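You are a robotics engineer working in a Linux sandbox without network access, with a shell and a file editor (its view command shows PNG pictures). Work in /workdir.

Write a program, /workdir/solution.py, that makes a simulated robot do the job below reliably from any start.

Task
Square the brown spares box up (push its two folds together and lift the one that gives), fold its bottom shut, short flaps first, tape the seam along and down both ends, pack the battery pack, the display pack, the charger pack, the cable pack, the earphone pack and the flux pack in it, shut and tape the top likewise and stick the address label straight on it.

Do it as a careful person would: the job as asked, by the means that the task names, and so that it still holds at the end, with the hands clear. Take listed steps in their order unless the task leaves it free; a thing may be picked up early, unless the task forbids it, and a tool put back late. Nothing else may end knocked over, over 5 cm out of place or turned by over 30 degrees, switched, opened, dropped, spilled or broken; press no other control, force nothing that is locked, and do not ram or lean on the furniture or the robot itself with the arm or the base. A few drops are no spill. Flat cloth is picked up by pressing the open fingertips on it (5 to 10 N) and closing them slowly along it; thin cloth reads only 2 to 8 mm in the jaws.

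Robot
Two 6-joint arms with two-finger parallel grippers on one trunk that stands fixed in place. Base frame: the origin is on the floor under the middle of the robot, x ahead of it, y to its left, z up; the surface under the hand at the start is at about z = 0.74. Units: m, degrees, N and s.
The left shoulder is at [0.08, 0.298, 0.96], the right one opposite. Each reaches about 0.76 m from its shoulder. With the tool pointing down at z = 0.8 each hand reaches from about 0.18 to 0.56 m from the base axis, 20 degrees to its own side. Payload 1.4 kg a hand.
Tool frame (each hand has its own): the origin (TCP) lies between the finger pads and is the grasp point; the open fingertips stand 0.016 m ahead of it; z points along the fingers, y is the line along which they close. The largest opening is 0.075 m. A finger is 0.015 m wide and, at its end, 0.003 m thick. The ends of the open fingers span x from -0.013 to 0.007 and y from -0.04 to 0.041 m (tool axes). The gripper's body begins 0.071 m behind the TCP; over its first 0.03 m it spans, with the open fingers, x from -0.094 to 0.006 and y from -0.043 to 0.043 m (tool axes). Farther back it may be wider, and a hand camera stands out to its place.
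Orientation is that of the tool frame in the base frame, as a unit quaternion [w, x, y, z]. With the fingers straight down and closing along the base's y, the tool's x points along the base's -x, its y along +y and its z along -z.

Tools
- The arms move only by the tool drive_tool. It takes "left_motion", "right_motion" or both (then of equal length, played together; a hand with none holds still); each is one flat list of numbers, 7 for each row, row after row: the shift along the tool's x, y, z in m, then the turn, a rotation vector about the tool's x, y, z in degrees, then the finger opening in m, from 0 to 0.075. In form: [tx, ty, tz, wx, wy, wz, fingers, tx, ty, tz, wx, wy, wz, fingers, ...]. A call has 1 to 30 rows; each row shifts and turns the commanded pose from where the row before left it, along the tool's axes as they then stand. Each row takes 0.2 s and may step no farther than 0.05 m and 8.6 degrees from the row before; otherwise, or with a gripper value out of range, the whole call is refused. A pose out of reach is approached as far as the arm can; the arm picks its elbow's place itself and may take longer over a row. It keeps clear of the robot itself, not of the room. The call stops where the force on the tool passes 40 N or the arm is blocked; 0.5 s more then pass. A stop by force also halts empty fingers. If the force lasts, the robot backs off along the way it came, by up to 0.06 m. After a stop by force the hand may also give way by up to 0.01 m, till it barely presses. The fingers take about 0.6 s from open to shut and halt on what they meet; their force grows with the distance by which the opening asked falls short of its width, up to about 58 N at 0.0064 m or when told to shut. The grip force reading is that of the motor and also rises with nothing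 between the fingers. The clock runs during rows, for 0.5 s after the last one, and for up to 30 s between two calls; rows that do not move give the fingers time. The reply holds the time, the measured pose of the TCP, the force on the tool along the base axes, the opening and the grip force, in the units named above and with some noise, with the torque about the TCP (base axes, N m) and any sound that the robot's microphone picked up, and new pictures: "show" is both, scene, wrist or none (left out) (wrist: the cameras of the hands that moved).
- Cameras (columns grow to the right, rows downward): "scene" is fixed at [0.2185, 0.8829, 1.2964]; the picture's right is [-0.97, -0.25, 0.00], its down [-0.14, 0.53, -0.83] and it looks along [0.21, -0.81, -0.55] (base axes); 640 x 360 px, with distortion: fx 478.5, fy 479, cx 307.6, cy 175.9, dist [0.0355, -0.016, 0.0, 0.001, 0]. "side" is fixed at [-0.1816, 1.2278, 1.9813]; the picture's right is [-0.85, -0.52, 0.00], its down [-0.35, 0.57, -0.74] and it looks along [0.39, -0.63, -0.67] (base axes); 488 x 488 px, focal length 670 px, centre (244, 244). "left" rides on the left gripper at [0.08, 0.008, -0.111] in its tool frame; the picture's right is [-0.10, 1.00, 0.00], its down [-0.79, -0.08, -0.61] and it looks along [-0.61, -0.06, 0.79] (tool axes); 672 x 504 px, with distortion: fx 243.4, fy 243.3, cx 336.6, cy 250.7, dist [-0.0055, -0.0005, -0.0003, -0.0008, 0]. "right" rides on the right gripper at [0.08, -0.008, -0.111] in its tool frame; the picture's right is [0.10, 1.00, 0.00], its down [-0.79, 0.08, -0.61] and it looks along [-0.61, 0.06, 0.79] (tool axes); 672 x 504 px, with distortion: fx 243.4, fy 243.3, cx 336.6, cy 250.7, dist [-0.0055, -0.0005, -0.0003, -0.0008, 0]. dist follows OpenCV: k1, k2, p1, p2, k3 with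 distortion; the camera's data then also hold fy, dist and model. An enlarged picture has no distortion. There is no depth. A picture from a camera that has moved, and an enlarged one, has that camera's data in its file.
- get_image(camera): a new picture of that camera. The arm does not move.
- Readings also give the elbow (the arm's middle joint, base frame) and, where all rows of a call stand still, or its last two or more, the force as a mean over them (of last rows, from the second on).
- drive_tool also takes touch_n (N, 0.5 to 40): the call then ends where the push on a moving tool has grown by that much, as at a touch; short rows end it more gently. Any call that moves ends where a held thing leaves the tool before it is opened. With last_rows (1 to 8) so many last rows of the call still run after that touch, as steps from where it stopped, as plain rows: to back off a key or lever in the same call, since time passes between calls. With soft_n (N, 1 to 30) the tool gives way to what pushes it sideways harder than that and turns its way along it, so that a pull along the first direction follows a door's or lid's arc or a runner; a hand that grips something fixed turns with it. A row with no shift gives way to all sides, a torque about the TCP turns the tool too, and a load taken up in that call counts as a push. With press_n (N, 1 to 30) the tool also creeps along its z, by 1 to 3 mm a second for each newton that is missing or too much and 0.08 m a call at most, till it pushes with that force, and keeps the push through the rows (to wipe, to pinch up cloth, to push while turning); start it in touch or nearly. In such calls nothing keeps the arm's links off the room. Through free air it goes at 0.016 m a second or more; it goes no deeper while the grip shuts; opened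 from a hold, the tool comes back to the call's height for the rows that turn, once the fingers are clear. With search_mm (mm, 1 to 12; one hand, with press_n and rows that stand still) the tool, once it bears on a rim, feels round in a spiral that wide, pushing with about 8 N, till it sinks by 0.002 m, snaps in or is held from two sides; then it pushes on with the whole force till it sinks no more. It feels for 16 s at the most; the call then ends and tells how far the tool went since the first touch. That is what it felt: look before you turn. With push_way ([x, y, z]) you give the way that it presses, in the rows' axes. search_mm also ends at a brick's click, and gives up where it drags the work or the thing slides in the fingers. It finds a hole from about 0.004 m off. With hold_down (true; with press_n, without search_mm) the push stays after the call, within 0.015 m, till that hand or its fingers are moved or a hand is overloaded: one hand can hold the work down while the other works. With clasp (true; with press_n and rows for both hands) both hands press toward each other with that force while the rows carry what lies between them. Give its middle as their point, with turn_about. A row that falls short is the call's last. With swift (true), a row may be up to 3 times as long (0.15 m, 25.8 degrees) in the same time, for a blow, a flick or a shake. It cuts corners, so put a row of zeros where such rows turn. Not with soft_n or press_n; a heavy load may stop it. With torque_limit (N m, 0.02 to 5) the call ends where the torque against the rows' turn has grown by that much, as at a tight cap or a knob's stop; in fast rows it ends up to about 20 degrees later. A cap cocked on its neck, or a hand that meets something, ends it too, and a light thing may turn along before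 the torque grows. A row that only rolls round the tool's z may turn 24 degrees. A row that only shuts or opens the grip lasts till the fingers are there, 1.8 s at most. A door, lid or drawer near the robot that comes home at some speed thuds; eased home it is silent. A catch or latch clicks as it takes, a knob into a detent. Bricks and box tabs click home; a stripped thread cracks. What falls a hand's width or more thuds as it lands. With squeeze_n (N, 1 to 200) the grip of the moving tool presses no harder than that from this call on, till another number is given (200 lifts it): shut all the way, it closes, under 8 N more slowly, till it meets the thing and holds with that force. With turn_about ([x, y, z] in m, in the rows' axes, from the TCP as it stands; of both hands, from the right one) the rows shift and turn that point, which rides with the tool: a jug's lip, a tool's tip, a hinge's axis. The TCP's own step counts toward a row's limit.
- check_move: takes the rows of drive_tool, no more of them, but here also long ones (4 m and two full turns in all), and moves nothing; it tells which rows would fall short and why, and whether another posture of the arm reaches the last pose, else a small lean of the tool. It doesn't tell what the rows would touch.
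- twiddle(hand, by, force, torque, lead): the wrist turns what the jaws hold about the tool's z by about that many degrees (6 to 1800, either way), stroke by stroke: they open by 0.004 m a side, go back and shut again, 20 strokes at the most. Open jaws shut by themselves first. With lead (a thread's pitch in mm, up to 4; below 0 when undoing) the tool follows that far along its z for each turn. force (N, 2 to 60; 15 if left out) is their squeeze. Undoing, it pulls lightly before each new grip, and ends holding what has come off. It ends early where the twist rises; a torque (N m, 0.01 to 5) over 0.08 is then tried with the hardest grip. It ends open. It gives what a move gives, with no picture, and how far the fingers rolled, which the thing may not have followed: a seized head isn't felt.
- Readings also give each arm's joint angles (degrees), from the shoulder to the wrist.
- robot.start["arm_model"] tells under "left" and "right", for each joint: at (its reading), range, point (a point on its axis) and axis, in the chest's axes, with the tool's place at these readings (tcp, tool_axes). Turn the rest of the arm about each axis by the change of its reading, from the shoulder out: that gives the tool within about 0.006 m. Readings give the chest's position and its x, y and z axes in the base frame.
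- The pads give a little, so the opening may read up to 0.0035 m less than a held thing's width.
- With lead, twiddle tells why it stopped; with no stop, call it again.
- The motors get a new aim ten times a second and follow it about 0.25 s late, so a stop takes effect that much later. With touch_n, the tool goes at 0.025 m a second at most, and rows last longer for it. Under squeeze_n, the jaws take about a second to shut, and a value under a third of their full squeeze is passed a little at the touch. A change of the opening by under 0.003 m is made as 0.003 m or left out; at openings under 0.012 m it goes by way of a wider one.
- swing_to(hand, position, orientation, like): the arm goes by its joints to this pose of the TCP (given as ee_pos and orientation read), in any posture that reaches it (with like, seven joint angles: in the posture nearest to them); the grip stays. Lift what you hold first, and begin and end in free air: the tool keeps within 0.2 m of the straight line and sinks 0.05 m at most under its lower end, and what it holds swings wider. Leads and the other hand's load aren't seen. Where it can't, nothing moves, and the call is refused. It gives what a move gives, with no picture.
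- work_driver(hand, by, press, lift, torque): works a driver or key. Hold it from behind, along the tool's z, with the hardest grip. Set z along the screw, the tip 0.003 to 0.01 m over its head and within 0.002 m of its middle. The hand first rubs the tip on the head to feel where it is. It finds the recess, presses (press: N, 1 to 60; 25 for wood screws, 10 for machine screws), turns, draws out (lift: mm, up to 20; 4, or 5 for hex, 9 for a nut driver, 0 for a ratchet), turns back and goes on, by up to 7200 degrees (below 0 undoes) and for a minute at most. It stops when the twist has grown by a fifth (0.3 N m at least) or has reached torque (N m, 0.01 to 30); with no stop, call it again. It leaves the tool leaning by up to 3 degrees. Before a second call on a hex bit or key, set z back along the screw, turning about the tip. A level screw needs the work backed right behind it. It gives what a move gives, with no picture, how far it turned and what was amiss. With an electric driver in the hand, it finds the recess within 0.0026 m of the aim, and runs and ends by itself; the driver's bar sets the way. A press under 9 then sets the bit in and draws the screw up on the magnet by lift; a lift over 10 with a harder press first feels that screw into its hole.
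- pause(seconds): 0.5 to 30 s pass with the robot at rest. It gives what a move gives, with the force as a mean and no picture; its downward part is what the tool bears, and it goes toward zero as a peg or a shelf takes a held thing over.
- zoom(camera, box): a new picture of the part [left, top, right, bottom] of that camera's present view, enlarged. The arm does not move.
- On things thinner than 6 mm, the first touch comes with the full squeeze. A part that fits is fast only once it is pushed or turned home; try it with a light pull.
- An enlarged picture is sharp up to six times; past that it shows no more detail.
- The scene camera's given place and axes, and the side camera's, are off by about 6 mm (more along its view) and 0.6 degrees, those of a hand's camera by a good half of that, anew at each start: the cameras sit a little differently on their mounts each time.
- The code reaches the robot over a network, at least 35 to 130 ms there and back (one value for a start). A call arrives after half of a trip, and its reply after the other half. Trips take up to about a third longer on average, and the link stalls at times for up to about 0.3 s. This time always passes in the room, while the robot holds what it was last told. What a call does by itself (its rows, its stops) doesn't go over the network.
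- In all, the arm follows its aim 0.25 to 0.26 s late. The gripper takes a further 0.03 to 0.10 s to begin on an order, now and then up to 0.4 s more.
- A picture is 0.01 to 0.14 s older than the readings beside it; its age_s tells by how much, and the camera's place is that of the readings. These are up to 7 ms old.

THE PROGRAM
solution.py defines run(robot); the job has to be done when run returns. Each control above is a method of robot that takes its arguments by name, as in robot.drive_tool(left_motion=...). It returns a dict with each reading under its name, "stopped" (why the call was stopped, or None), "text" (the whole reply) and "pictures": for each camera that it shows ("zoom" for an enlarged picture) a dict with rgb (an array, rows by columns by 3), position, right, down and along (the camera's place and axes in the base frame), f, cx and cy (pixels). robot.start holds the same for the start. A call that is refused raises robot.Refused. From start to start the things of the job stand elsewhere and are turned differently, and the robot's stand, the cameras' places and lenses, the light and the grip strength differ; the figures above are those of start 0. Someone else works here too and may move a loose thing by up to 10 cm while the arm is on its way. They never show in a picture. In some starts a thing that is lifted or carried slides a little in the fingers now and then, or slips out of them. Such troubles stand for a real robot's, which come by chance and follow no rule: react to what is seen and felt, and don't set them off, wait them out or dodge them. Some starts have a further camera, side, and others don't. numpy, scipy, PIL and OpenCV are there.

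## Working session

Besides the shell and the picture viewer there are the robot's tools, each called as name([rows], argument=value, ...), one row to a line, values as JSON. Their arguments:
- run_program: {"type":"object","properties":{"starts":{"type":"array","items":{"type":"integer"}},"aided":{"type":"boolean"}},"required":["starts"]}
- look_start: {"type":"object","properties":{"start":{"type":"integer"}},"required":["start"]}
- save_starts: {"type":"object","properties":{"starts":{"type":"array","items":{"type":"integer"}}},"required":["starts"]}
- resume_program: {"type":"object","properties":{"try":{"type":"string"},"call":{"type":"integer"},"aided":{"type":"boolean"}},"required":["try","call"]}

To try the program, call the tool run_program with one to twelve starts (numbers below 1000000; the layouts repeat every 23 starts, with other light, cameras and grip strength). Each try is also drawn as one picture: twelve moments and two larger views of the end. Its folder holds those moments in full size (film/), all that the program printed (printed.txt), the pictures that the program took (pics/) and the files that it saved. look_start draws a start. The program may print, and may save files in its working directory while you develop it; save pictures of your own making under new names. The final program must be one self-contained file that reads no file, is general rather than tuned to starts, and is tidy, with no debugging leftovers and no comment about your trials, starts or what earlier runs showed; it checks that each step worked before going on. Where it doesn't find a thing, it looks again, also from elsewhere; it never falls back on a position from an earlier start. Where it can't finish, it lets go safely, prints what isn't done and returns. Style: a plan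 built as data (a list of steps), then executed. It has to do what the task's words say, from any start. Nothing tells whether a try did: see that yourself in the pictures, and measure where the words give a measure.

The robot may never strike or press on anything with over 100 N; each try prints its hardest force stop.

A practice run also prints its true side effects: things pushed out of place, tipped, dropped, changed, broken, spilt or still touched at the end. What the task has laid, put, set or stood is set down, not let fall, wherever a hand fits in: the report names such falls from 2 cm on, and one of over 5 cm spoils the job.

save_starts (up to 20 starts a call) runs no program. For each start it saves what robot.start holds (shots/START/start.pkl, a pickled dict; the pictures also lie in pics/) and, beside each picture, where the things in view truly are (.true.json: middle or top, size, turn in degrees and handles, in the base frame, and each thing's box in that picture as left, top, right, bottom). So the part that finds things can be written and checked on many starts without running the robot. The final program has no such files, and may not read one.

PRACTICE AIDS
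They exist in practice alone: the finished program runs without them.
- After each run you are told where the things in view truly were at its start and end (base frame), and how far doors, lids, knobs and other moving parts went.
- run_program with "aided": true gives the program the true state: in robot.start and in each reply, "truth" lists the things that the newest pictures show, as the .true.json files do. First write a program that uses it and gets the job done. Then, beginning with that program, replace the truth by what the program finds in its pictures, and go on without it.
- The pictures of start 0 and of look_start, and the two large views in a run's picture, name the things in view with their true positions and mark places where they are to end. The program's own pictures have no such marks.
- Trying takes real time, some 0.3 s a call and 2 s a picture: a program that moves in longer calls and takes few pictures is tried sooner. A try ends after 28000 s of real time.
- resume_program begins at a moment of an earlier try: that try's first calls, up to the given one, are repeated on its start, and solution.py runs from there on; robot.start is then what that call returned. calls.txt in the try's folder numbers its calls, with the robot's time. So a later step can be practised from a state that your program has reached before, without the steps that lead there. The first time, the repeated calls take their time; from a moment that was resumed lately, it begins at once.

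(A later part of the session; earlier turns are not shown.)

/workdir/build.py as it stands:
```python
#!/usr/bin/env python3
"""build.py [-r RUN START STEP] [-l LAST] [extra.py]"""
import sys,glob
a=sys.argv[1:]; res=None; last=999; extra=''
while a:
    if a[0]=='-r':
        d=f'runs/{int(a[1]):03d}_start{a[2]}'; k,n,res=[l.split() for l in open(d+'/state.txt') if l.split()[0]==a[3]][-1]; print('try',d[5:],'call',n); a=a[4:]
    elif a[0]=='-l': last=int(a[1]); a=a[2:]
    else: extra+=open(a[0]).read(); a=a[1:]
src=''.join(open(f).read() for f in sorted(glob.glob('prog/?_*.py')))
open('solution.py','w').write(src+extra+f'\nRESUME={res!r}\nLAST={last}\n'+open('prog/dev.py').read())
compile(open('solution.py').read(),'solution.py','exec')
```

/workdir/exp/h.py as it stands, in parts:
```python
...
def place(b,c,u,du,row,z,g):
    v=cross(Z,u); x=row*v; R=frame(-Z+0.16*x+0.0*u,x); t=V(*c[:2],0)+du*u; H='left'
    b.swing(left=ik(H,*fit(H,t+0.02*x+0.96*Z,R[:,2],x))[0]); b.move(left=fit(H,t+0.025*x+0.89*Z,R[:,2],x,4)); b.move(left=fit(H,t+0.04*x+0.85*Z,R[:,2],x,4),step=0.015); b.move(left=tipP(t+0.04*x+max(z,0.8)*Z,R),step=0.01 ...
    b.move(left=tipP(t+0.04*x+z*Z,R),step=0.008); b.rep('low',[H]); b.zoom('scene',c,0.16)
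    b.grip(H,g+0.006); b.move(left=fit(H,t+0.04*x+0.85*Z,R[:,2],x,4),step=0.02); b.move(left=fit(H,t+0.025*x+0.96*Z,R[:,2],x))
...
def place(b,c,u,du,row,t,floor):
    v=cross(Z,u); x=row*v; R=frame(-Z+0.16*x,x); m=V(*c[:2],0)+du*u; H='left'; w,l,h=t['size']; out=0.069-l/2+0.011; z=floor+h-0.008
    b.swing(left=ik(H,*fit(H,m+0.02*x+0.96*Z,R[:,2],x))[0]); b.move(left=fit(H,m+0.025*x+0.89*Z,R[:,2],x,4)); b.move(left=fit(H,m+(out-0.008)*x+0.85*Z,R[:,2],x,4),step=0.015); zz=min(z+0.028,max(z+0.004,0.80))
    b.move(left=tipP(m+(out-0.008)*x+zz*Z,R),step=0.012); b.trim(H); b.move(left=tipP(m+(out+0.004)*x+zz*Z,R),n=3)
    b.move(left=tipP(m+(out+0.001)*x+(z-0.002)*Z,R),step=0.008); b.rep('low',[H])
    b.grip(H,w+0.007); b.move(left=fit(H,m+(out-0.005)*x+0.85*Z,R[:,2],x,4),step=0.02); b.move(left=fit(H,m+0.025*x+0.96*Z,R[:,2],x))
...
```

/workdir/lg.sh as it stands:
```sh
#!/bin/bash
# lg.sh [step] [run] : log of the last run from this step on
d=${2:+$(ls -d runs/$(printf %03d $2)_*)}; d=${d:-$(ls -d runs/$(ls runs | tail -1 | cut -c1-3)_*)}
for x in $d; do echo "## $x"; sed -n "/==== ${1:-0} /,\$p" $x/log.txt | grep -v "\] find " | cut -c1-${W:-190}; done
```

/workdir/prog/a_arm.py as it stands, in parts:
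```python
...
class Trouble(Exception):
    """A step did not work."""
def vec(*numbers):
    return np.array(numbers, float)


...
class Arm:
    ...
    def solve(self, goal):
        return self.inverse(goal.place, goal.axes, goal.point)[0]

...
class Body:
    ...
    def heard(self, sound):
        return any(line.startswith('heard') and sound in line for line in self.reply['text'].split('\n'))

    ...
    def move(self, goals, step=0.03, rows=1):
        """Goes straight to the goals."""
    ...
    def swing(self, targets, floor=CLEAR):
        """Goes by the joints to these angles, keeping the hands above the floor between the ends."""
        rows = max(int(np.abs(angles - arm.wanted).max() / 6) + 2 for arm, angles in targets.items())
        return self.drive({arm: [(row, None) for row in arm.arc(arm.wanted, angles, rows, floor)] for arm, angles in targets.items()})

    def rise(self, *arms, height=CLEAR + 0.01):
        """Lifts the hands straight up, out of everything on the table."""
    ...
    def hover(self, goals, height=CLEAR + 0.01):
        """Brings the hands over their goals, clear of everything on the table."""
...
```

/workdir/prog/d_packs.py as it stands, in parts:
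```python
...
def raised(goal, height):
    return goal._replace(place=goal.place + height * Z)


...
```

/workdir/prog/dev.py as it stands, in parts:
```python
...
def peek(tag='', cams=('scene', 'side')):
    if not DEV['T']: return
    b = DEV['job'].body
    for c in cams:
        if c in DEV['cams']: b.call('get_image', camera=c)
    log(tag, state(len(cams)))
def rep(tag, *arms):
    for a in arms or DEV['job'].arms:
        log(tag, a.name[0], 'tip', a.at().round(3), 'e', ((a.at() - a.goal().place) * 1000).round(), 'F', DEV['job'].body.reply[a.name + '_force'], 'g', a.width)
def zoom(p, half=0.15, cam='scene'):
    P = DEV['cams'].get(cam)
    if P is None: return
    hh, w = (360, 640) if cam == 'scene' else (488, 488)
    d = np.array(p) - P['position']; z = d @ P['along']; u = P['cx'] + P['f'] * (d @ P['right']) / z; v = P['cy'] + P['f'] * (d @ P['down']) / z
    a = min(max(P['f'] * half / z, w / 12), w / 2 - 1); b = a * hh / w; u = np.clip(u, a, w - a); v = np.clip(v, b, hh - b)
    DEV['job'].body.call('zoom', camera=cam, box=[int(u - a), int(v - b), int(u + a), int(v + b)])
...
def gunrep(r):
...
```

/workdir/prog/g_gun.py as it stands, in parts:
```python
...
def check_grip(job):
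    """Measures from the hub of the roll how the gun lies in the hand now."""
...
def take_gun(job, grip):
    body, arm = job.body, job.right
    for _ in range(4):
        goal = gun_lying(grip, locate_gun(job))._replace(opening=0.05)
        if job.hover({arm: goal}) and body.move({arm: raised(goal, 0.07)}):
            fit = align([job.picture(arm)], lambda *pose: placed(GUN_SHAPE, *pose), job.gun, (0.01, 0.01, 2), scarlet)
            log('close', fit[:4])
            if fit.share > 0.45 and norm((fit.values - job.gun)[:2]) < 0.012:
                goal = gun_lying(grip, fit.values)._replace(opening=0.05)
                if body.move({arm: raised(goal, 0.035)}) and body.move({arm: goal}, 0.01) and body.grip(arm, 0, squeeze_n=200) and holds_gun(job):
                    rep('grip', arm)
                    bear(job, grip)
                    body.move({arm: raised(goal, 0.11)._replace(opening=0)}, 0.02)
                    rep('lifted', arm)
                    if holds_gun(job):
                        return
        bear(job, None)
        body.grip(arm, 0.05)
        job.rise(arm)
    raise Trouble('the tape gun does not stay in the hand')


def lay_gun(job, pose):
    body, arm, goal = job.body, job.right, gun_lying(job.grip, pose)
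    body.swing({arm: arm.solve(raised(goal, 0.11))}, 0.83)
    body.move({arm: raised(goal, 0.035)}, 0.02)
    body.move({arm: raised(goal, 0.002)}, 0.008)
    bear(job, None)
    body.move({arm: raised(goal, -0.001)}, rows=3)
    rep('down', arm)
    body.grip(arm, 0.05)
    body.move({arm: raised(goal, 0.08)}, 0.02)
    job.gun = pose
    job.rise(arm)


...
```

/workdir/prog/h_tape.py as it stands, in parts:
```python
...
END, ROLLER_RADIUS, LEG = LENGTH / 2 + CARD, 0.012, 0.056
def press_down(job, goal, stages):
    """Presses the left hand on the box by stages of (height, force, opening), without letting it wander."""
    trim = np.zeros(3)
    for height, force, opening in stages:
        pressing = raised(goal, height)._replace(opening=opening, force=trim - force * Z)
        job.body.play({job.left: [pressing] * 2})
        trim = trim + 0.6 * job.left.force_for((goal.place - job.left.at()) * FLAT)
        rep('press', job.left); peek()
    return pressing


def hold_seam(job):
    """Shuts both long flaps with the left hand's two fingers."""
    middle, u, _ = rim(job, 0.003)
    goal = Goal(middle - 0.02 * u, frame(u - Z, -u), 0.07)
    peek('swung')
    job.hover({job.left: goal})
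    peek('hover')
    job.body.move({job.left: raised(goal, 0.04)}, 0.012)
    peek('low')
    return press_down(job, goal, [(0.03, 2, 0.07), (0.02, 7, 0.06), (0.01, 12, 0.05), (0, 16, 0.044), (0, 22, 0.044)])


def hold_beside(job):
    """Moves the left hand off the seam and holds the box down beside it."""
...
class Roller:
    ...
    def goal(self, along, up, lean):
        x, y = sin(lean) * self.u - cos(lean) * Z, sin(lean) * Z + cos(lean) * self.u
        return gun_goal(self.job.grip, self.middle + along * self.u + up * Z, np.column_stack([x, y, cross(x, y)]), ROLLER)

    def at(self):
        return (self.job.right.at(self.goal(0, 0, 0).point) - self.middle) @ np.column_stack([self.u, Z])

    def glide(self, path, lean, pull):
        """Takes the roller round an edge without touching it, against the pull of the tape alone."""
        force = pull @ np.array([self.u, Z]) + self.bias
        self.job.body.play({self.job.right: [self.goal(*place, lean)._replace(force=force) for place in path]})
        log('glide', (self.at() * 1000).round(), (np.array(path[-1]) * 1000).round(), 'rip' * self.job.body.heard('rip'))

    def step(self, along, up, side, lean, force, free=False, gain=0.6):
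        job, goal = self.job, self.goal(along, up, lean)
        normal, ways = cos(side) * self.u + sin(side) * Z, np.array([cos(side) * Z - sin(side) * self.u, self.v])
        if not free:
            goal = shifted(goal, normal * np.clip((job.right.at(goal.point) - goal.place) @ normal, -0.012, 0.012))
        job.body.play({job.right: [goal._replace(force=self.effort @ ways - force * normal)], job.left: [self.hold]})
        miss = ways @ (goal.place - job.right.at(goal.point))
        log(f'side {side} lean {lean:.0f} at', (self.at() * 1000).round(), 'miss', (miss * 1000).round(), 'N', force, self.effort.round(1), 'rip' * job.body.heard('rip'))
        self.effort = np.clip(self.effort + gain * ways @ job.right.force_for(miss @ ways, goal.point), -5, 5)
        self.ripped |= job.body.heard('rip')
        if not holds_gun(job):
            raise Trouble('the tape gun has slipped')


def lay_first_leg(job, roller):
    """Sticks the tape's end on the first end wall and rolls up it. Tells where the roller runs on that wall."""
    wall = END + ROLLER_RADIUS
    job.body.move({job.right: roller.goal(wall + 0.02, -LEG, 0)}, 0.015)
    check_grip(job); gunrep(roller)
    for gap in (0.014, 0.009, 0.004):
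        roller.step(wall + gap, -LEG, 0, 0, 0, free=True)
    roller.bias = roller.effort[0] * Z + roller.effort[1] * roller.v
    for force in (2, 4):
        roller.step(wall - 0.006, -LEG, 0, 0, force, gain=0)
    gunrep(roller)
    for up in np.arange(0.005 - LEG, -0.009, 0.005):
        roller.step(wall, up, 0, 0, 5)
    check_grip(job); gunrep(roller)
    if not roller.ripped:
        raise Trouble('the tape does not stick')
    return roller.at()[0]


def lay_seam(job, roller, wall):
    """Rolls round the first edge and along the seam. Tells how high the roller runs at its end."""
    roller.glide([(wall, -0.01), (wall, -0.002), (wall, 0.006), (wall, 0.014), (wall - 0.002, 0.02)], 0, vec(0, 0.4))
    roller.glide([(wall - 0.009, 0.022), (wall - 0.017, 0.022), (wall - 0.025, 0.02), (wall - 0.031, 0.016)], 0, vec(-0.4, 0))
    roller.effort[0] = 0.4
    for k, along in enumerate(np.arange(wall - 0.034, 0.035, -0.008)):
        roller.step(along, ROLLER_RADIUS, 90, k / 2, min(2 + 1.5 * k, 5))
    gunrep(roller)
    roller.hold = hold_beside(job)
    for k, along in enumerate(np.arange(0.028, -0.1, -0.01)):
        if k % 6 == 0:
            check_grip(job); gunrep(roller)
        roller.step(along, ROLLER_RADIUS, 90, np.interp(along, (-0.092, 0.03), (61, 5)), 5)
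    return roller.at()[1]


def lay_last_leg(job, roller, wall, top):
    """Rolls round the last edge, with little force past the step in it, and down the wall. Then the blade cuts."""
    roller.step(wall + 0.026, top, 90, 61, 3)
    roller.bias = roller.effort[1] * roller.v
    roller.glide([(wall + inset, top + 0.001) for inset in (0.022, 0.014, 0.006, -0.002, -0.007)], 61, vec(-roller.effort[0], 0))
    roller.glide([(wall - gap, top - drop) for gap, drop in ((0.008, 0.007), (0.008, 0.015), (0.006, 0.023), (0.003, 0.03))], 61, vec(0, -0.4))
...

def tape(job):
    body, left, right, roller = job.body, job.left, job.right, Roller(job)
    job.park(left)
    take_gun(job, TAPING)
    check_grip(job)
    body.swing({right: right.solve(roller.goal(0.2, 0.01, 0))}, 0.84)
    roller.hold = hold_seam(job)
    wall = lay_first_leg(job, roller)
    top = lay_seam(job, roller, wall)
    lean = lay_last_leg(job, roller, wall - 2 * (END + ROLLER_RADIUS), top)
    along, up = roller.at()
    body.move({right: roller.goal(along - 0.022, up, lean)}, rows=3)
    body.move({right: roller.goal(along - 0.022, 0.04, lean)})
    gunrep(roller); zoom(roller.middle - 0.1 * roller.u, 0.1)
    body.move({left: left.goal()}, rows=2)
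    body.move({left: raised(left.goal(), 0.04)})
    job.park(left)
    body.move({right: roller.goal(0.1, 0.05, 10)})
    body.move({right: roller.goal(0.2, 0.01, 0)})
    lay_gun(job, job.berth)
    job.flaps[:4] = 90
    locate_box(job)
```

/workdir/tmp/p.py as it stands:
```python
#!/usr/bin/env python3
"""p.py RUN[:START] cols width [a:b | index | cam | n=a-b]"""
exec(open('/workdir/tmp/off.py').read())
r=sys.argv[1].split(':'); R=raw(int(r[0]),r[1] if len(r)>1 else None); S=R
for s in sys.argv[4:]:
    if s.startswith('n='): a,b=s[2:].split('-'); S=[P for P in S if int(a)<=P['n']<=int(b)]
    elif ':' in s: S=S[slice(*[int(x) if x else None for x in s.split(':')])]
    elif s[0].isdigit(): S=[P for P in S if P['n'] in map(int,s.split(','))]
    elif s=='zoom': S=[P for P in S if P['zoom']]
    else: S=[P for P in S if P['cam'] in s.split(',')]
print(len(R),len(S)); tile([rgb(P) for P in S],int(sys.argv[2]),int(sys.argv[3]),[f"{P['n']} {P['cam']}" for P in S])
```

```bash
cd /workdir; ls exp | tr '\n' ' '
```

```text
cal.py e1.py e10.py e11.py e12.py e13.py e14.py e15.py e16.py e17.py e18.py e19.py e2.py e20.py e21.py e22.py e23.py e24.py e25.py e26.py e27.py e28.py e29.py e3.py e30.py e31.py e32.py e33.py e34.py e35.py e36.py e4.py e5.py e6.py e7.py e8.py e9.py h.py 
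```

```bash
cd /workdir && python3 - <<'E'
p='prog/g_gun.py'; s=open(p).read()
s=s.replace("""    body.swing({arm: arm.solve(raised(goal, 0.11))}, 0.83)
    body.move({arm: raised(goal, 0.035)}, 0.02)
""","""    job.hover({arm: goal})
    body.move({arm: raised(goal, 0.1)})
    body.move({arm: raised(goal, 0.035)}, 0.02)
""")
open(p,'w').write(s)
p='prog/h_tape.py'; s=open(p).read()
s=s.replace("""    body.swing({right: right.solve(roller.goal(0.2, 0.01, 0))}, 0.84)
""","""    job.rise(right)
    body.swing({right: right.solve(roller.goal(0.18, 0.06, 0))}, job.floor - 0.01)
    body.move({right: roller.goal(0.18, 0, 0)})
""")
s=s.replace("""    body.move({right: roller.goal(0.1, 0.05, 10)})
    body.move({right: roller.goal(0.2, 0.01, 0)})
""","""    body.move({right: roller.goal(0.18, 0.06, 0)})
""")
s=s.replace("for force in (2, 4):","for force in (2, 4.5, 7):").replace("roller.step(wall, up, 0, 0, 5)","roller.step(wall, up, 0, 0, np.interp(up, (-0.045, -0.025), (7, 5)))")
s=s.replace("    peek('swung')\n","").replace("    peek('hover')\n","").replace("rep('press', job.left); peek()","rep('press', job.left)")
open(p,'w').write(s)
E
./build.py -r 70 22 9
```

```text
try 070_start22 call 367
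```

resume_program(try="070_start22", call=367, aided=true)

```text
start 22: the program ran to its end; ended at 698 s after 127 calls; force stops 0; side effects: none; picture: runs/072_start22/film.png
truly, at the start (base frame, m): brown spares box middle [0.46, 0.005, 0.742], turned -90.0 degrees; battery pack middle [0.604, 0.322, 0.751], turned 67.0 degrees; brown spares box inside top [0.418, 0.005, 0.818], turned -90.0 degrees; display pack middle [0.375, 0.304, 0.752], turned 9.0 degrees; charger pack middle [0.541, 0.175, 0.758], turned -10.0 degrees; cable pack middle [0.619, 0.228, 0.754], turned -87.0 degrees; earphone pack middle [0.63, -0.141, 0.755], turned 52.0 degrees; flux pack middle [0.638, 0.062, 0.756], turned -4.0 degrees; address label middle [0.595, -0.497, 0.815], turned -90.0 degrees; brown spares box back bottom flap middle [0.374, -0.145, 0.751], turned to 0.0 degrees (shut 90.0, open 0.0); brown spares box front bottom flap middle [0.374, 0.005, 0.742], turned to 0.0 degrees (shut 90.0, open 0.0); brown spares box back wall middle [0.46, -0.145, 0.751], turned to 178.0 degrees (shut 90.0, open 0.0); brown spares box left bottom flap middle [0.378, 0.04, 0.748], turned to 0.0 degrees (shut 90.0, open 0.0); brown spares box left wall middle [0.46, 0.04, 0.748], turned to 2.0 degrees (shut 90.0, open 0.0); brown spares box back top flap middle [0.546, -0.145, 0.751], turned to 0.0 degrees (shut 90.0, open 0.0); brown spares box front top flap middle [0.546, 0.005, 0.742], turned to 0.0 degrees (shut 90.0, open 0.0)
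truly, at the end (base frame, m): brown spares box middle [0.418, -0.09, 0.864], turned -31.0 degrees; battery pack middle [0.604, 0.322, 0.751], turned 67.0 degrees; brown spares box inside top [0.458, -0.024, 0.906], turned -31.0 degrees; display pack middle [0.375, 0.304, 0.752], turned 9.0 degrees; charger pack middle [0.362, 0.522, 0.758], turned -170.0 degrees; cable pack middle [0.357, 0.429, 0.754], turned -5.0 degrees; earphone pack middle [0.69, 0.291, 0.755], turned 89.0 degrees; flux pack middle [0.513, 0.288, 0.756], turned 17.0 degrees; address label middle [0.595, -0.497, 0.815], turned -90.0 degrees; brown spares box back bottom flap middle [0.484, 0.005, 0.912], turned to 90.4 degrees (shut 90.0, open 0.0); brown spares box left bottom flap middle [0.397, 0.011, 0.906], turned to 93.5 degrees (shut 90.0, open 0.0); brown spares box front bottom flap middle [0.438, -0.057, 0.912], turned to 90.3 degrees (shut 90.0, open 0.0); brown spares box back wall middle [0.504, 0.038, 0.864], turned to 92.5 degrees (shut 90.0, open 0.0); brown spares box left wall middle [0.366, 0.032, 0.864], turned to 87.5 degrees (shut 90.0, open 0.0); brown spares box right bottom flap middle [0.525, -0.063, 0.906], turned to 92.9 degrees (shut 90.0, open 0.0); brown spares box back top flap middle [0.503, 0.037, 0.778], turned to 1.2 degrees (shut 90.0, open 0.0)
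truly, parts that move: brown spares box back bottom flap turns from 90 (shut) to 0 (open) degrees: 0 at the start, 0 to 90.4 on the way, 90.4 at the end; brown spares box front bottom flap turns from 90 (shut) to 0 (open) degrees: 0 at the start, 0 to 90.4 on the way, 90.3 at the end; brown spares box back wall turns from 90 (shut) to 0 (open) degrees: 178 at the start, 92.5 to 178 on the way, 92.5 at the end; brown spares box left bottom flap turns from 90 (shut) to 0 (open) degrees: 0 at the start, 0 to 93.5 on the way, 93.5 at the end; brown spares box left wall turns from 90 (shut) to 0 (open) degrees: 2 at the start, 2 to 87.5 on the way, 87.5 at the end; brown spares box back top flap turns from 90 (shut) to 0 (open) degrees: 0 at the start, 0 to 2.3 on the way, 1.2 at the end; brown spares box front top flap turns from 90 (shut) to 0 (open) degrees: 0 at the start, 0 to 2.1 on the way, 1 at the end; brown spares box right bottom flap turns from 90 (shut) to 0 (open) degrees: 92.9 at the start, 92.9 to 92.9 on the way, 92.9 at the end
```

```bash
cd /workdir && W=150 ./lg.sh 9
```

```text
## runs/072_start22
[367] ==== 9 tape the bottom  clock 543.5
[372] gun [0.4747 -0.3463 47.94] (0.484 -0.346 0.769) 48
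[375] close ([0.4727 -0.3476 47.76] [0.002386 0.002054 0.3394] 0.9293 92)
[378] grip r tip [0.455 -0.396 0.745] e [0 0 0] F (0.1 -0.3 4.5) g 0.0219
[379] lifted r tip [0.456 -0.396 0.852] e [1 -0 -2] F (-0.4 0.1 -5.9) g 0.0219
[380] grip ([10.19 0.001487 -0.0001163 7.089e-06] [1.877 0.002481 0.0019 0.001485] 0.8276 48) 0.0219
[388] low T: c=[0.4606 -0.02675 0.864] front=[0.418, -0.091, 0.864] yaw=-31.0 tilt=90 th=[87.4] FB=51 KB=52 LB=94 RB=93
[389] press l tip [0.436 -0.016 0.948] e [0 -0 3] F (0.2 -0.6 4.3) g 0.0702
[390] press l tip [0.431 -0.014 0.927] e [-5 2 -8] F (-0.5 0.1 8.1) g 0.0602
[391] press l tip [0.43 -0.013 0.913] e [-6 3 -12] F (-1.1 0.5 12.8) g 0.0497
[392] press l tip [0.428 -0.013 0.91] e [-8 3 -5] F (-2.3 0 17) g 0.0443
[393] press l tip [0.426 -0.013 0.902] e [-10 3 -13] F (-5.9 4.1 21.8) g 0.0443
[395] grip ([9.312 0.00237 -0.0002352 0.0002629] [1.835 0.002414 0.001874 0.001321] 0.8475 50) 0.0219
[396] GUN centre [5 -3 -5] handle [7 -2 -5] roller~ [2 -4 -5] box shift [3 6] -31 90 0
[397] side 0 lean 0 at [138 -65] miss [9 4] N 0 [0 0] 
[398] side 0 lean 0 at [137 -58] miss [2 -1] N 0 [0.9 -0.2] 
[399] side 0 lean 0 at [134 -57] miss [1 -1] N 0 [1.2 -0.6] 
[400] side 0 lean 0 at [126 -58] miss [2 0] N 2 [1.4 -0.8] 
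[401] side 0 lean 0 at [123 -57] miss [1 1] N 4.5 [1.4 -0.8] 
[402] side 0 lean 0 at [120 -57] miss [1 2] N 7 [1.4 -0.8] 
[403] GUN centre [8 -5 -5] handle [8 -3 -6] roller~ [8 -8 -4] box shift [3 6] -31 90 0
[404] side 0 lean 0 at [118 -55] miss [4 3] N 7 [1.4 -0.8] 
[405] side 0 lean 0 at [118 -52] miss [6 4] N 7 [1.7 -0.7] 
[406] side 0 lean 0 at [118 -42] miss [1 1] N 6.6 [2.1 -0.6] rip
[407] side 0 lean 0 at [118 -40] miss [4 1] N 6.1 [2.1 -0.4] 
[408] side 0 lean 0 at [119 -31] miss [-0 -0] N 5.6 [2.6 -0.6] rip
[409] side 0 lean 0 at [120 -25] miss [-1 -0] N 5.1 [2.6 -0.6] 
[410] side 0 lean 0 at [120 -21] miss [0 -0] N 5 [2.5 -0.6] 
[411] side 0 lean 0 at [120 -13] miss [-3 -0] N 5 [2.6 -0.7] rip
[412] side 0 lean 0 at [119 -10] miss [-1 -0] N 5 [2.2 -0.5] 
[413] grip ([9.464 0.00252 -0.000384 0.0006955] [1.793 0.002373 0.00186 0.001354] 0.8333 50) 0.0219
[414] GUN centre [8 -4 -6] handle [8 -2 -7] roller~ [8 -7 -4] box shift [3 6] -31 90 0
[415] glide [124 19] [117 20] 
[416] glide [83 17] [88 16] 
[417] side 90 lean 0 at [85 16] miss [-1 0] N 2 [0.4 -0.4] rip
[418] side 90 lean 0 at [81 15] miss [4 1] N 3.5 [0.4 -0.3] 
[419] side 90 lean 1 at [72 15] miss [2 -0] N 5 [0.6 -0.1] 
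[420] side 90 lean 2 at [63 14] miss [2 -1] N 5 [0.6 -0.1] rip
[421] side 90 lean 2 at [54 15] miss [1 -2] N 5 [0.7 -0.3] 
[422] side 90 lean 2 at [47 14] miss [1 -1] N 5 [0.7 -0.7] rip
[423] side 90 lean 3 at [38 14] miss [1 0] N 5 [0.8 -0.9] 
[424] GUN centre [5 -2 -4] handle [5 -1 -4] roller~ [5 -4 -4] box shift [3 6] -31 90 0
[429] press l tip [0.475 0.031 0.915] e [1 2 -0] F (1.6 -0.1 2.5) g 0
[430] press l tip [0.474 0.03 0.913] e [-0 1 -2] F (4.4 -0.4 9.8) g 0
[431] press l tip [0.473 0.031 0.91] e [-1 2 -5] F (-2.4 -0.1 11.8) g 0
[432] grip ([9.377 0.002253 -0.0005123 0.0002748] [1.817 0.002295 0.001871 0.001356] 0.8333 50) 0.0219
[433] GUN centre [4 -1 -3] handle [5 0 -4] roller~ [2 -2 -2] box shift [4 5] -31 90 0
[434] side 90 lean 6 at [23 14] miss [-5 1] N 5 [0.8 -0.8] rip
[435] side 90 lean 11 at [12 14] miss [-6 0] N 5 [0.6 -0.7] 
[436] side 90 lean 15 at [4 14] miss [-4 0] N 5 [0.3 -0.5] 
[437] side 90 lean 20 at [-2 15] miss [-0 0] N 5 [0 -0.3] 
[438] side 90 lean 24 at [-12 15] miss [-0 -0] N 5 [0 -0.2] rip
[439] side 90 lean 29 at [-24 14] miss [-2 0] N 5 [-0 -0.2] 
[440] grip ([9.303 0.002113 -0.0006724 0.000454] [1.83 0.002332 0.001863 0.001353] 0.8833 53) 0.0219
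[441] GUN centre [7 0 -3] handle [7 2 -4] roller~ [7 -3 -2] box shift [4 5] -31 90 0
[442] side 90 lean 33 at [-32 14] miss [0 0] N 5 [-0.2 -0.1] rip
[443] side 90 lean 38 at [-42 13] miss [0 1] N 5 [-0.2 -0] 
[444] side 90 lean 43 at [-50 12] miss [2 0] N 5 [-0.2 0.2] rip
[445] side 90 lean 47 at [-59 12] miss [3 -0] N 5 [-0 -0] 
[446] side 90 lean 52 at [-71 11] miss [1 1] N 5 [0.7 -0.8] rip
[447] side 90 lean 56 at [-79 11] miss [3 1] N 5 [0.9 -0.9] 
[448] grip ([9.322 0.002208 -0.000824 0.0002738] [1.887 0.002261 0.001868 0.001469] 0.85 51) 0.0219
[449] GUN centre [9 1 -2] handle [10 4 -4] roller~ [8 -4 1] box shift [4 5] -31 90 0
[450] side 90 lean 61 at [-92 10] miss [0 2] N 5 [1.4 -1.3] rip
[451] side 90 lean 61 at [-106 11] miss [0 -1] N 3 [1 -0.8] 
[452] glide [-143 5] [-140 11] 
[453] glide [-133 -24] [-136 -20] 
[454] GUN centre [7 3 -3] handle [7 3 -4] roller~ [7 3 -2] box shift [4 5] -31 90 0
[456] side 180 lean 61 at [-130 -23] miss [-1 6] N 2 [0.4 -1.1] 
[457] side 180 lean 61 at [-130 -29] miss [-2 2] N 3.5 [1 0.4] 
[458] TEXT (heard: snap, rip)
[458] side 180 lean 61 at [-129 -34] miss [-1 0] N 5 [1 0.6] rip
[459] side 180 lean 61 at [-129 -39] miss [-2 1] N 5 [0.8 0.4] 
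[460] side 180 lean 60 at [-129 -42] miss [1 -1] N 5 [0.6 0.4] 
[461] side 180 lean 58 at [-129 -46] miss [1 -1] N 5 [0.7 0.4] 
[462] side 180 lean 56 at [-129 -52] miss [1 -0] N 5 [0.8 0.3] 
[463] side 180 lean 55 at [-129 -59] miss [-1 1] N 5 [0.9 0.5] 
[464] grip ([9.632 0.002031 -0.0008086 -8.705e-05] [1.92 0.002298 0.001878 0.001501] 0.8475 50) 0.0219
[465] GUN centre [5 2 -5] handle [5 3 -4] roller~ [5 0 -6] box shift [4 5] -31 90 0
[466] side 180 lean 50 at [-127 -56] miss [2 -2] N 5 [0.8 0.4] 
[467] side 180 lean 46 at [-126 -59] miss [-1 0] N 5 [0.8 0.3] 
[468] TEXT (heard: snap)
[468] side 180 lean 42 at [-126 -59] miss [-2 1] N 5 [0.6 0.1] 
[471] GUN centre [6 1 -7] handle [6 3 -8] roller~ [6 -2 -6] box shift [4 5] -31 90 0
[476] REACH right tape move 10 11 -6 [4 48 28 30 37 -13]
[484] down r tip [0.46 -0.398 0.743] e [2 1 1] F (-2.9 0.8 6.8) g 0.0219
[494] standing [0.4537 -0.02553 -31.09 87.47] 0.8337 431 T: c=[0.4605 -0.02568 0.864] front=[0.418, -0.09, 0.864] yaw=-31.0 tilt=90 th=[87.5] FB=90 KB
[494] done T: c=[0.4605 -0.02568 0.864] front=[0.418, -0.09, 0.864] yaw=-31.0 tilt=90 th=[87.5] FB=90 KB=90 LB=94 RB=93 cpu 2.375
```

```bash
cd /workdir && python3 tmp/p.py 72 2 560 zoom; cat runs/072_start22/printed.txt | tail -5
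```

```text
28 2
```

View /workdir/tmp/m.png

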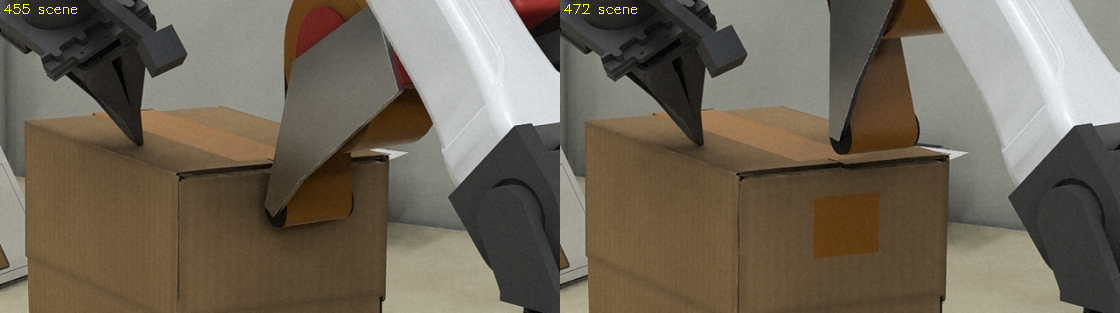

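View /workdir/runs/072_start22/film.png

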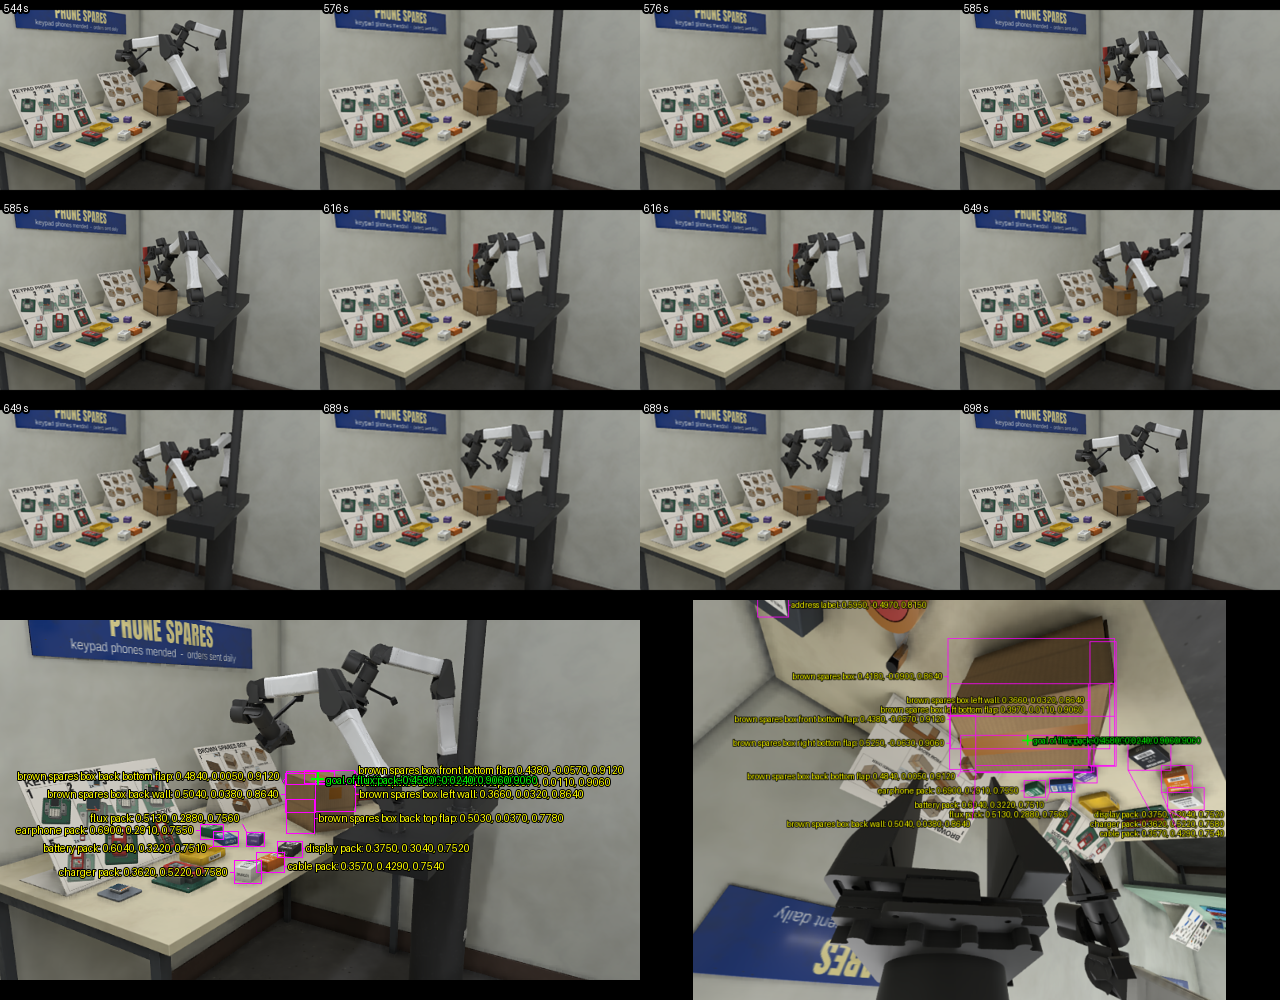

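```bash
cd /workdir && python3 - <<'E'
p='prog/h_tape.py'; s=open(p).read()
old=s[s.index("def lay_first_leg"):s.index("def tape(job):")]
new='''def lay_first_leg(job, roller):
    """Sticks the tape's end on the first end wall and rolls up it. Tells where the roller runs on that wall."""
    wall = END + ROLLER_RADIUS
    job.body.move({job.right: roller.goal(wall + 0.02, -LEG, 0)}, 0.015)
    check_grip(job); gunrep(roller)
    for gap in (0.014, 0.009, 0.004):
        roller.step(wall + gap, -LEG, 0, 0, 0, free=True)
    roller.bias = roller.effort[0] * Z + roller.effort[1] * roller.v
    roller.land(wall - 0.006, -LEG, 0, 0)
    for up in np.arange(0.005 - LEG, -0.009, 0.005):
        roller.step(wall, up, 0, 0, np.interp(up, (-0.045, -0.025), (7, 5)))
    check_grip(job); gunrep(roller)
    if not roller.ripped:
        raise Trouble('the tape does not stick')
    return roller.at()[0]


def lay_seam(job, roller, wall):
    """Rolls round the first edge and along the seam. Tells how high the roller runs at its end."""
    roller.glide([(wall, -0.01), (wall, -0.002), (wall, 0.006), (wall, 0.014), (wall - 0.002, 0.02)], 0, vec(0, 0.4))
    roller.glide([(wall - 0.008, 0.022), (wall - 0.015, 0.021), (wall - 0.021, 0.019), (wall - 0.024, 0.016)], 0, vec(-0.4, 0))
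    roller.effort[0] = 0.4
    roller.land(wall - 0.026, ROLLER_RADIUS, 90, 0)
    for k, along in enumerate(np.arange(wall - 0.034, 0.035, -0.008)):
        roller.step(along, ROLLER_RADIUS, 90, k / 2, 5.5)
    gunrep(roller)
    roller.hold = hold_beside(job)
    for k, along in enumerate(np.arange(0.028, -0.1, -0.01)):
        if k % 6 == 0:
            check_grip(job); gunrep(roller)
        roller.step(along, ROLLER_RADIUS, 90, np.interp(along, (-0.092, 0.03), (61, 5)), 5.5)
    return roller.at()[1]


def lay_last_leg(job, roller, wall, top):
    """Goes round the last edge and down the wall, and tips the blade into the tape.

    The tape is pressed on high up, before the blade passes the edge, since loose tape would be cut there.
    """
    roller.step(wall + 0.028, top, 90, 61, 5)
    roller.bias = roller.effort[1] * roller.v
    roller.glide([(wall + inset, top + 0.002) for inset in (0.022, 0.014, 0.006, -0.002, -0.006)], 61, vec(-0.6, 0))
    roller.glide([(wall - gap, top - drop) for gap, drop in ((0.007, 0.005), (0.007, 0.012), (0.005, 0.018), (0.002, 0.023))], 61, vec(0, -0.4))
    roller.effort[0] = 0.4
    roller.land(wall, top - 0.026, 180, 61)
    gunrep(roller); zoom(roller.middle - 0.1 * roller.u, 0.1)
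    for k, drop in enumerate(np.linspace(0.032, LEG + ROLLER_RADIUS, 8)):
        roller.step(wall, top - drop, 180, np.interp(k, (3, 7), (61, 55)), np.interp(k, (1, 4), (7, 5)))
    check_grip(job); gunrep(roller)
    for lean in np.arange(50, 24, -4):
        roller.step(wall, top - LEG - ROLLER_RADIUS, 180, lean, 5)
        if job.body.heard('snap'):
            return lean
    raise Trouble('the tape is not cut')


'''
s=s.replace(old,new)
s=s.replace('''    def step(self, along''','''    def land(self, along, up, side, lean):
        """Presses the tape on at one place."""
        for force in (2, 4.5, 7):
            self.step(along, up, side, lean, force, gain=0.3)

    def step(self, along''')
s=s.replace("    body.move({right: roller.goal(0.18, 0.06, 0)})\n","    body.move({right: roller.goal(0, 0.06, 15)})\n    body.move({right: roller.goal(0.18, 0.06, 0)})\n")
open(p,'w').write(s)
E
./build.py -r 70 22 9
```

```text
try 070_start22 call 367
```

resume_program(try="070_start22", call=367, aided=true)

```text
start 22: the program ran to its end; ended at 706 s after 134 calls; force stops 0; side effects: none; picture: runs/073_start22/film.png
truly, at the start (base frame, m): brown spares box middle [0.46, 0.005, 0.742], turned -90.0 degrees; battery pack middle [0.604, 0.322, 0.751], turned 67.0 degrees; brown spares box inside top [0.418, 0.005, 0.818], turned -90.0 degrees; display pack middle [0.375, 0.304, 0.752], turned 9.0 degrees; charger pack middle [0.541, 0.175, 0.758], turned -10.0 degrees; cable pack middle [0.619, 0.228, 0.754], turned -87.0 degrees; earphone pack middle [0.63, -0.141, 0.755], turned 52.0 degrees; flux pack middle [0.638, 0.062, 0.756], turned -4.0 degrees; address label middle [0.595, -0.497, 0.815], turned -90.0 degrees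; brown spares box back bottom flap middle [0.374, -0.145, 0.751], turned to 0.0 degrees (shut 90.0, open 0.0); brown spares box front bottom flap middle [0.374, 0.005, 0.742], turned to 0.0 degrees (shut 90.0, open 0.0); brown spares box back wall middle [0.46, -0.145, 0.751], turned to 178.0 degrees (shut 90.0, open 0.0); brown spares box left bottom flap middle [0.378, 0.04, 0.748], turned to 0.0 degrees (shut 90.0, open 0.0); brown spares box left wall middle [0.46, 0.04, 0.748], turned to 2.0 degrees (shut 90.0, open 0.0); brown spares box back top flap middle [0.546, -0.145, 0.751], turned to 0.0 degrees (shut 90.0, open 0.0); brown spares box front top flap middle [0.546, 0.005, 0.742], turned to 0.0 degrees (shut 90.0, open 0.0)
truly, at the end (base frame, m): brown spares box middle [0.427, -0.094, 0.864], turned -28.0 degrees; battery pack middle [0.604, 0.322, 0.751], turned 67.0 degrees; brown spares box inside top [0.464, -0.027, 0.906], turned -28.0 degrees; display pack middle [0.375, 0.304, 0.752], turned 9.0 degrees; charger pack middle [0.362, 0.522, 0.758], turned -170.0 degrees; cable pack middle [0.357, 0.429, 0.754], turned -5.0 degrees; earphone pack middle [0.69, 0.291, 0.755], turned 89.0 degrees; flux pack middle [0.513, 0.288, 0.756], turned 17.0 degrees; address label middle [0.595, -0.497, 0.815], turned -90.0 degrees; brown spares box back bottom flap middle [0.488, 0.004, 0.912], turned to 90.4 degrees (shut 90.0, open 0.0); brown spares box left bottom flap middle [0.401, 0.006, 0.906], turned to 93.5 degrees (shut 90.0, open 0.0); brown spares box back wall middle [0.506, 0.038, 0.864], turned to 92.6 degrees (shut 90.0, open 0.0); brown spares box left wall middle [0.368, 0.025, 0.864], turned to 87.4 degrees (shut 90.0, open 0.0); brown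 spares box front bottom flap middle [0.445, -0.06, 0.912], turned to 90.3 degrees (shut 90.0, open 0.0); brown spares box right bottom flap middle [0.532, -0.062, 0.906], turned to 93.0 degrees (shut 90.0, open 0.0); brown spares box back top flap middle [0.506, 0.038, 0.778], turned to 0.8 degrees (shut 90.0, open 0.0)
truly, parts that move: brown spares box back bottom flap turns from 90 (shut) to 0 (open) degrees: 0 at the start, 0 to 90.4 on the way, 90.4 at the end; brown spares box front bottom flap turns from 90 (shut) to 0 (open) degrees: 0 at the start, 0 to 90.4 on the way, 90.3 at the end; brown spares box back wall turns from 90 (shut) to 0 (open) degrees: 178 at the start, 92.6 to 178 on the way, 92.6 at the end; brown spares box left bottom flap turns from 90 (shut) to 0 (open) degrees: 0 at the start, 0 to 93.5 on the way, 93.5 at the end; brown spares box left wall turns from 90 (shut) to 0 (open) degrees: 2 at the start, 2 to 87.4 on the way, 87.4 at the end; brown spares box back top flap turns from 90 (shut) to 0 (open) degrees: 0 at the start, 0 to 2.5 on the way, 0.8 at the end; brown spares box front top flap turns from 90 (shut) to 0 (open) degrees: 0 at the start, 0 to 2.1 on the way, 1.1 at the end; brown spares box right bottom flap turns from 90 (shut) to 0 (open) degrees: 92.9 at the start, 92.9 to 93 on the way, 93 at the end
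```

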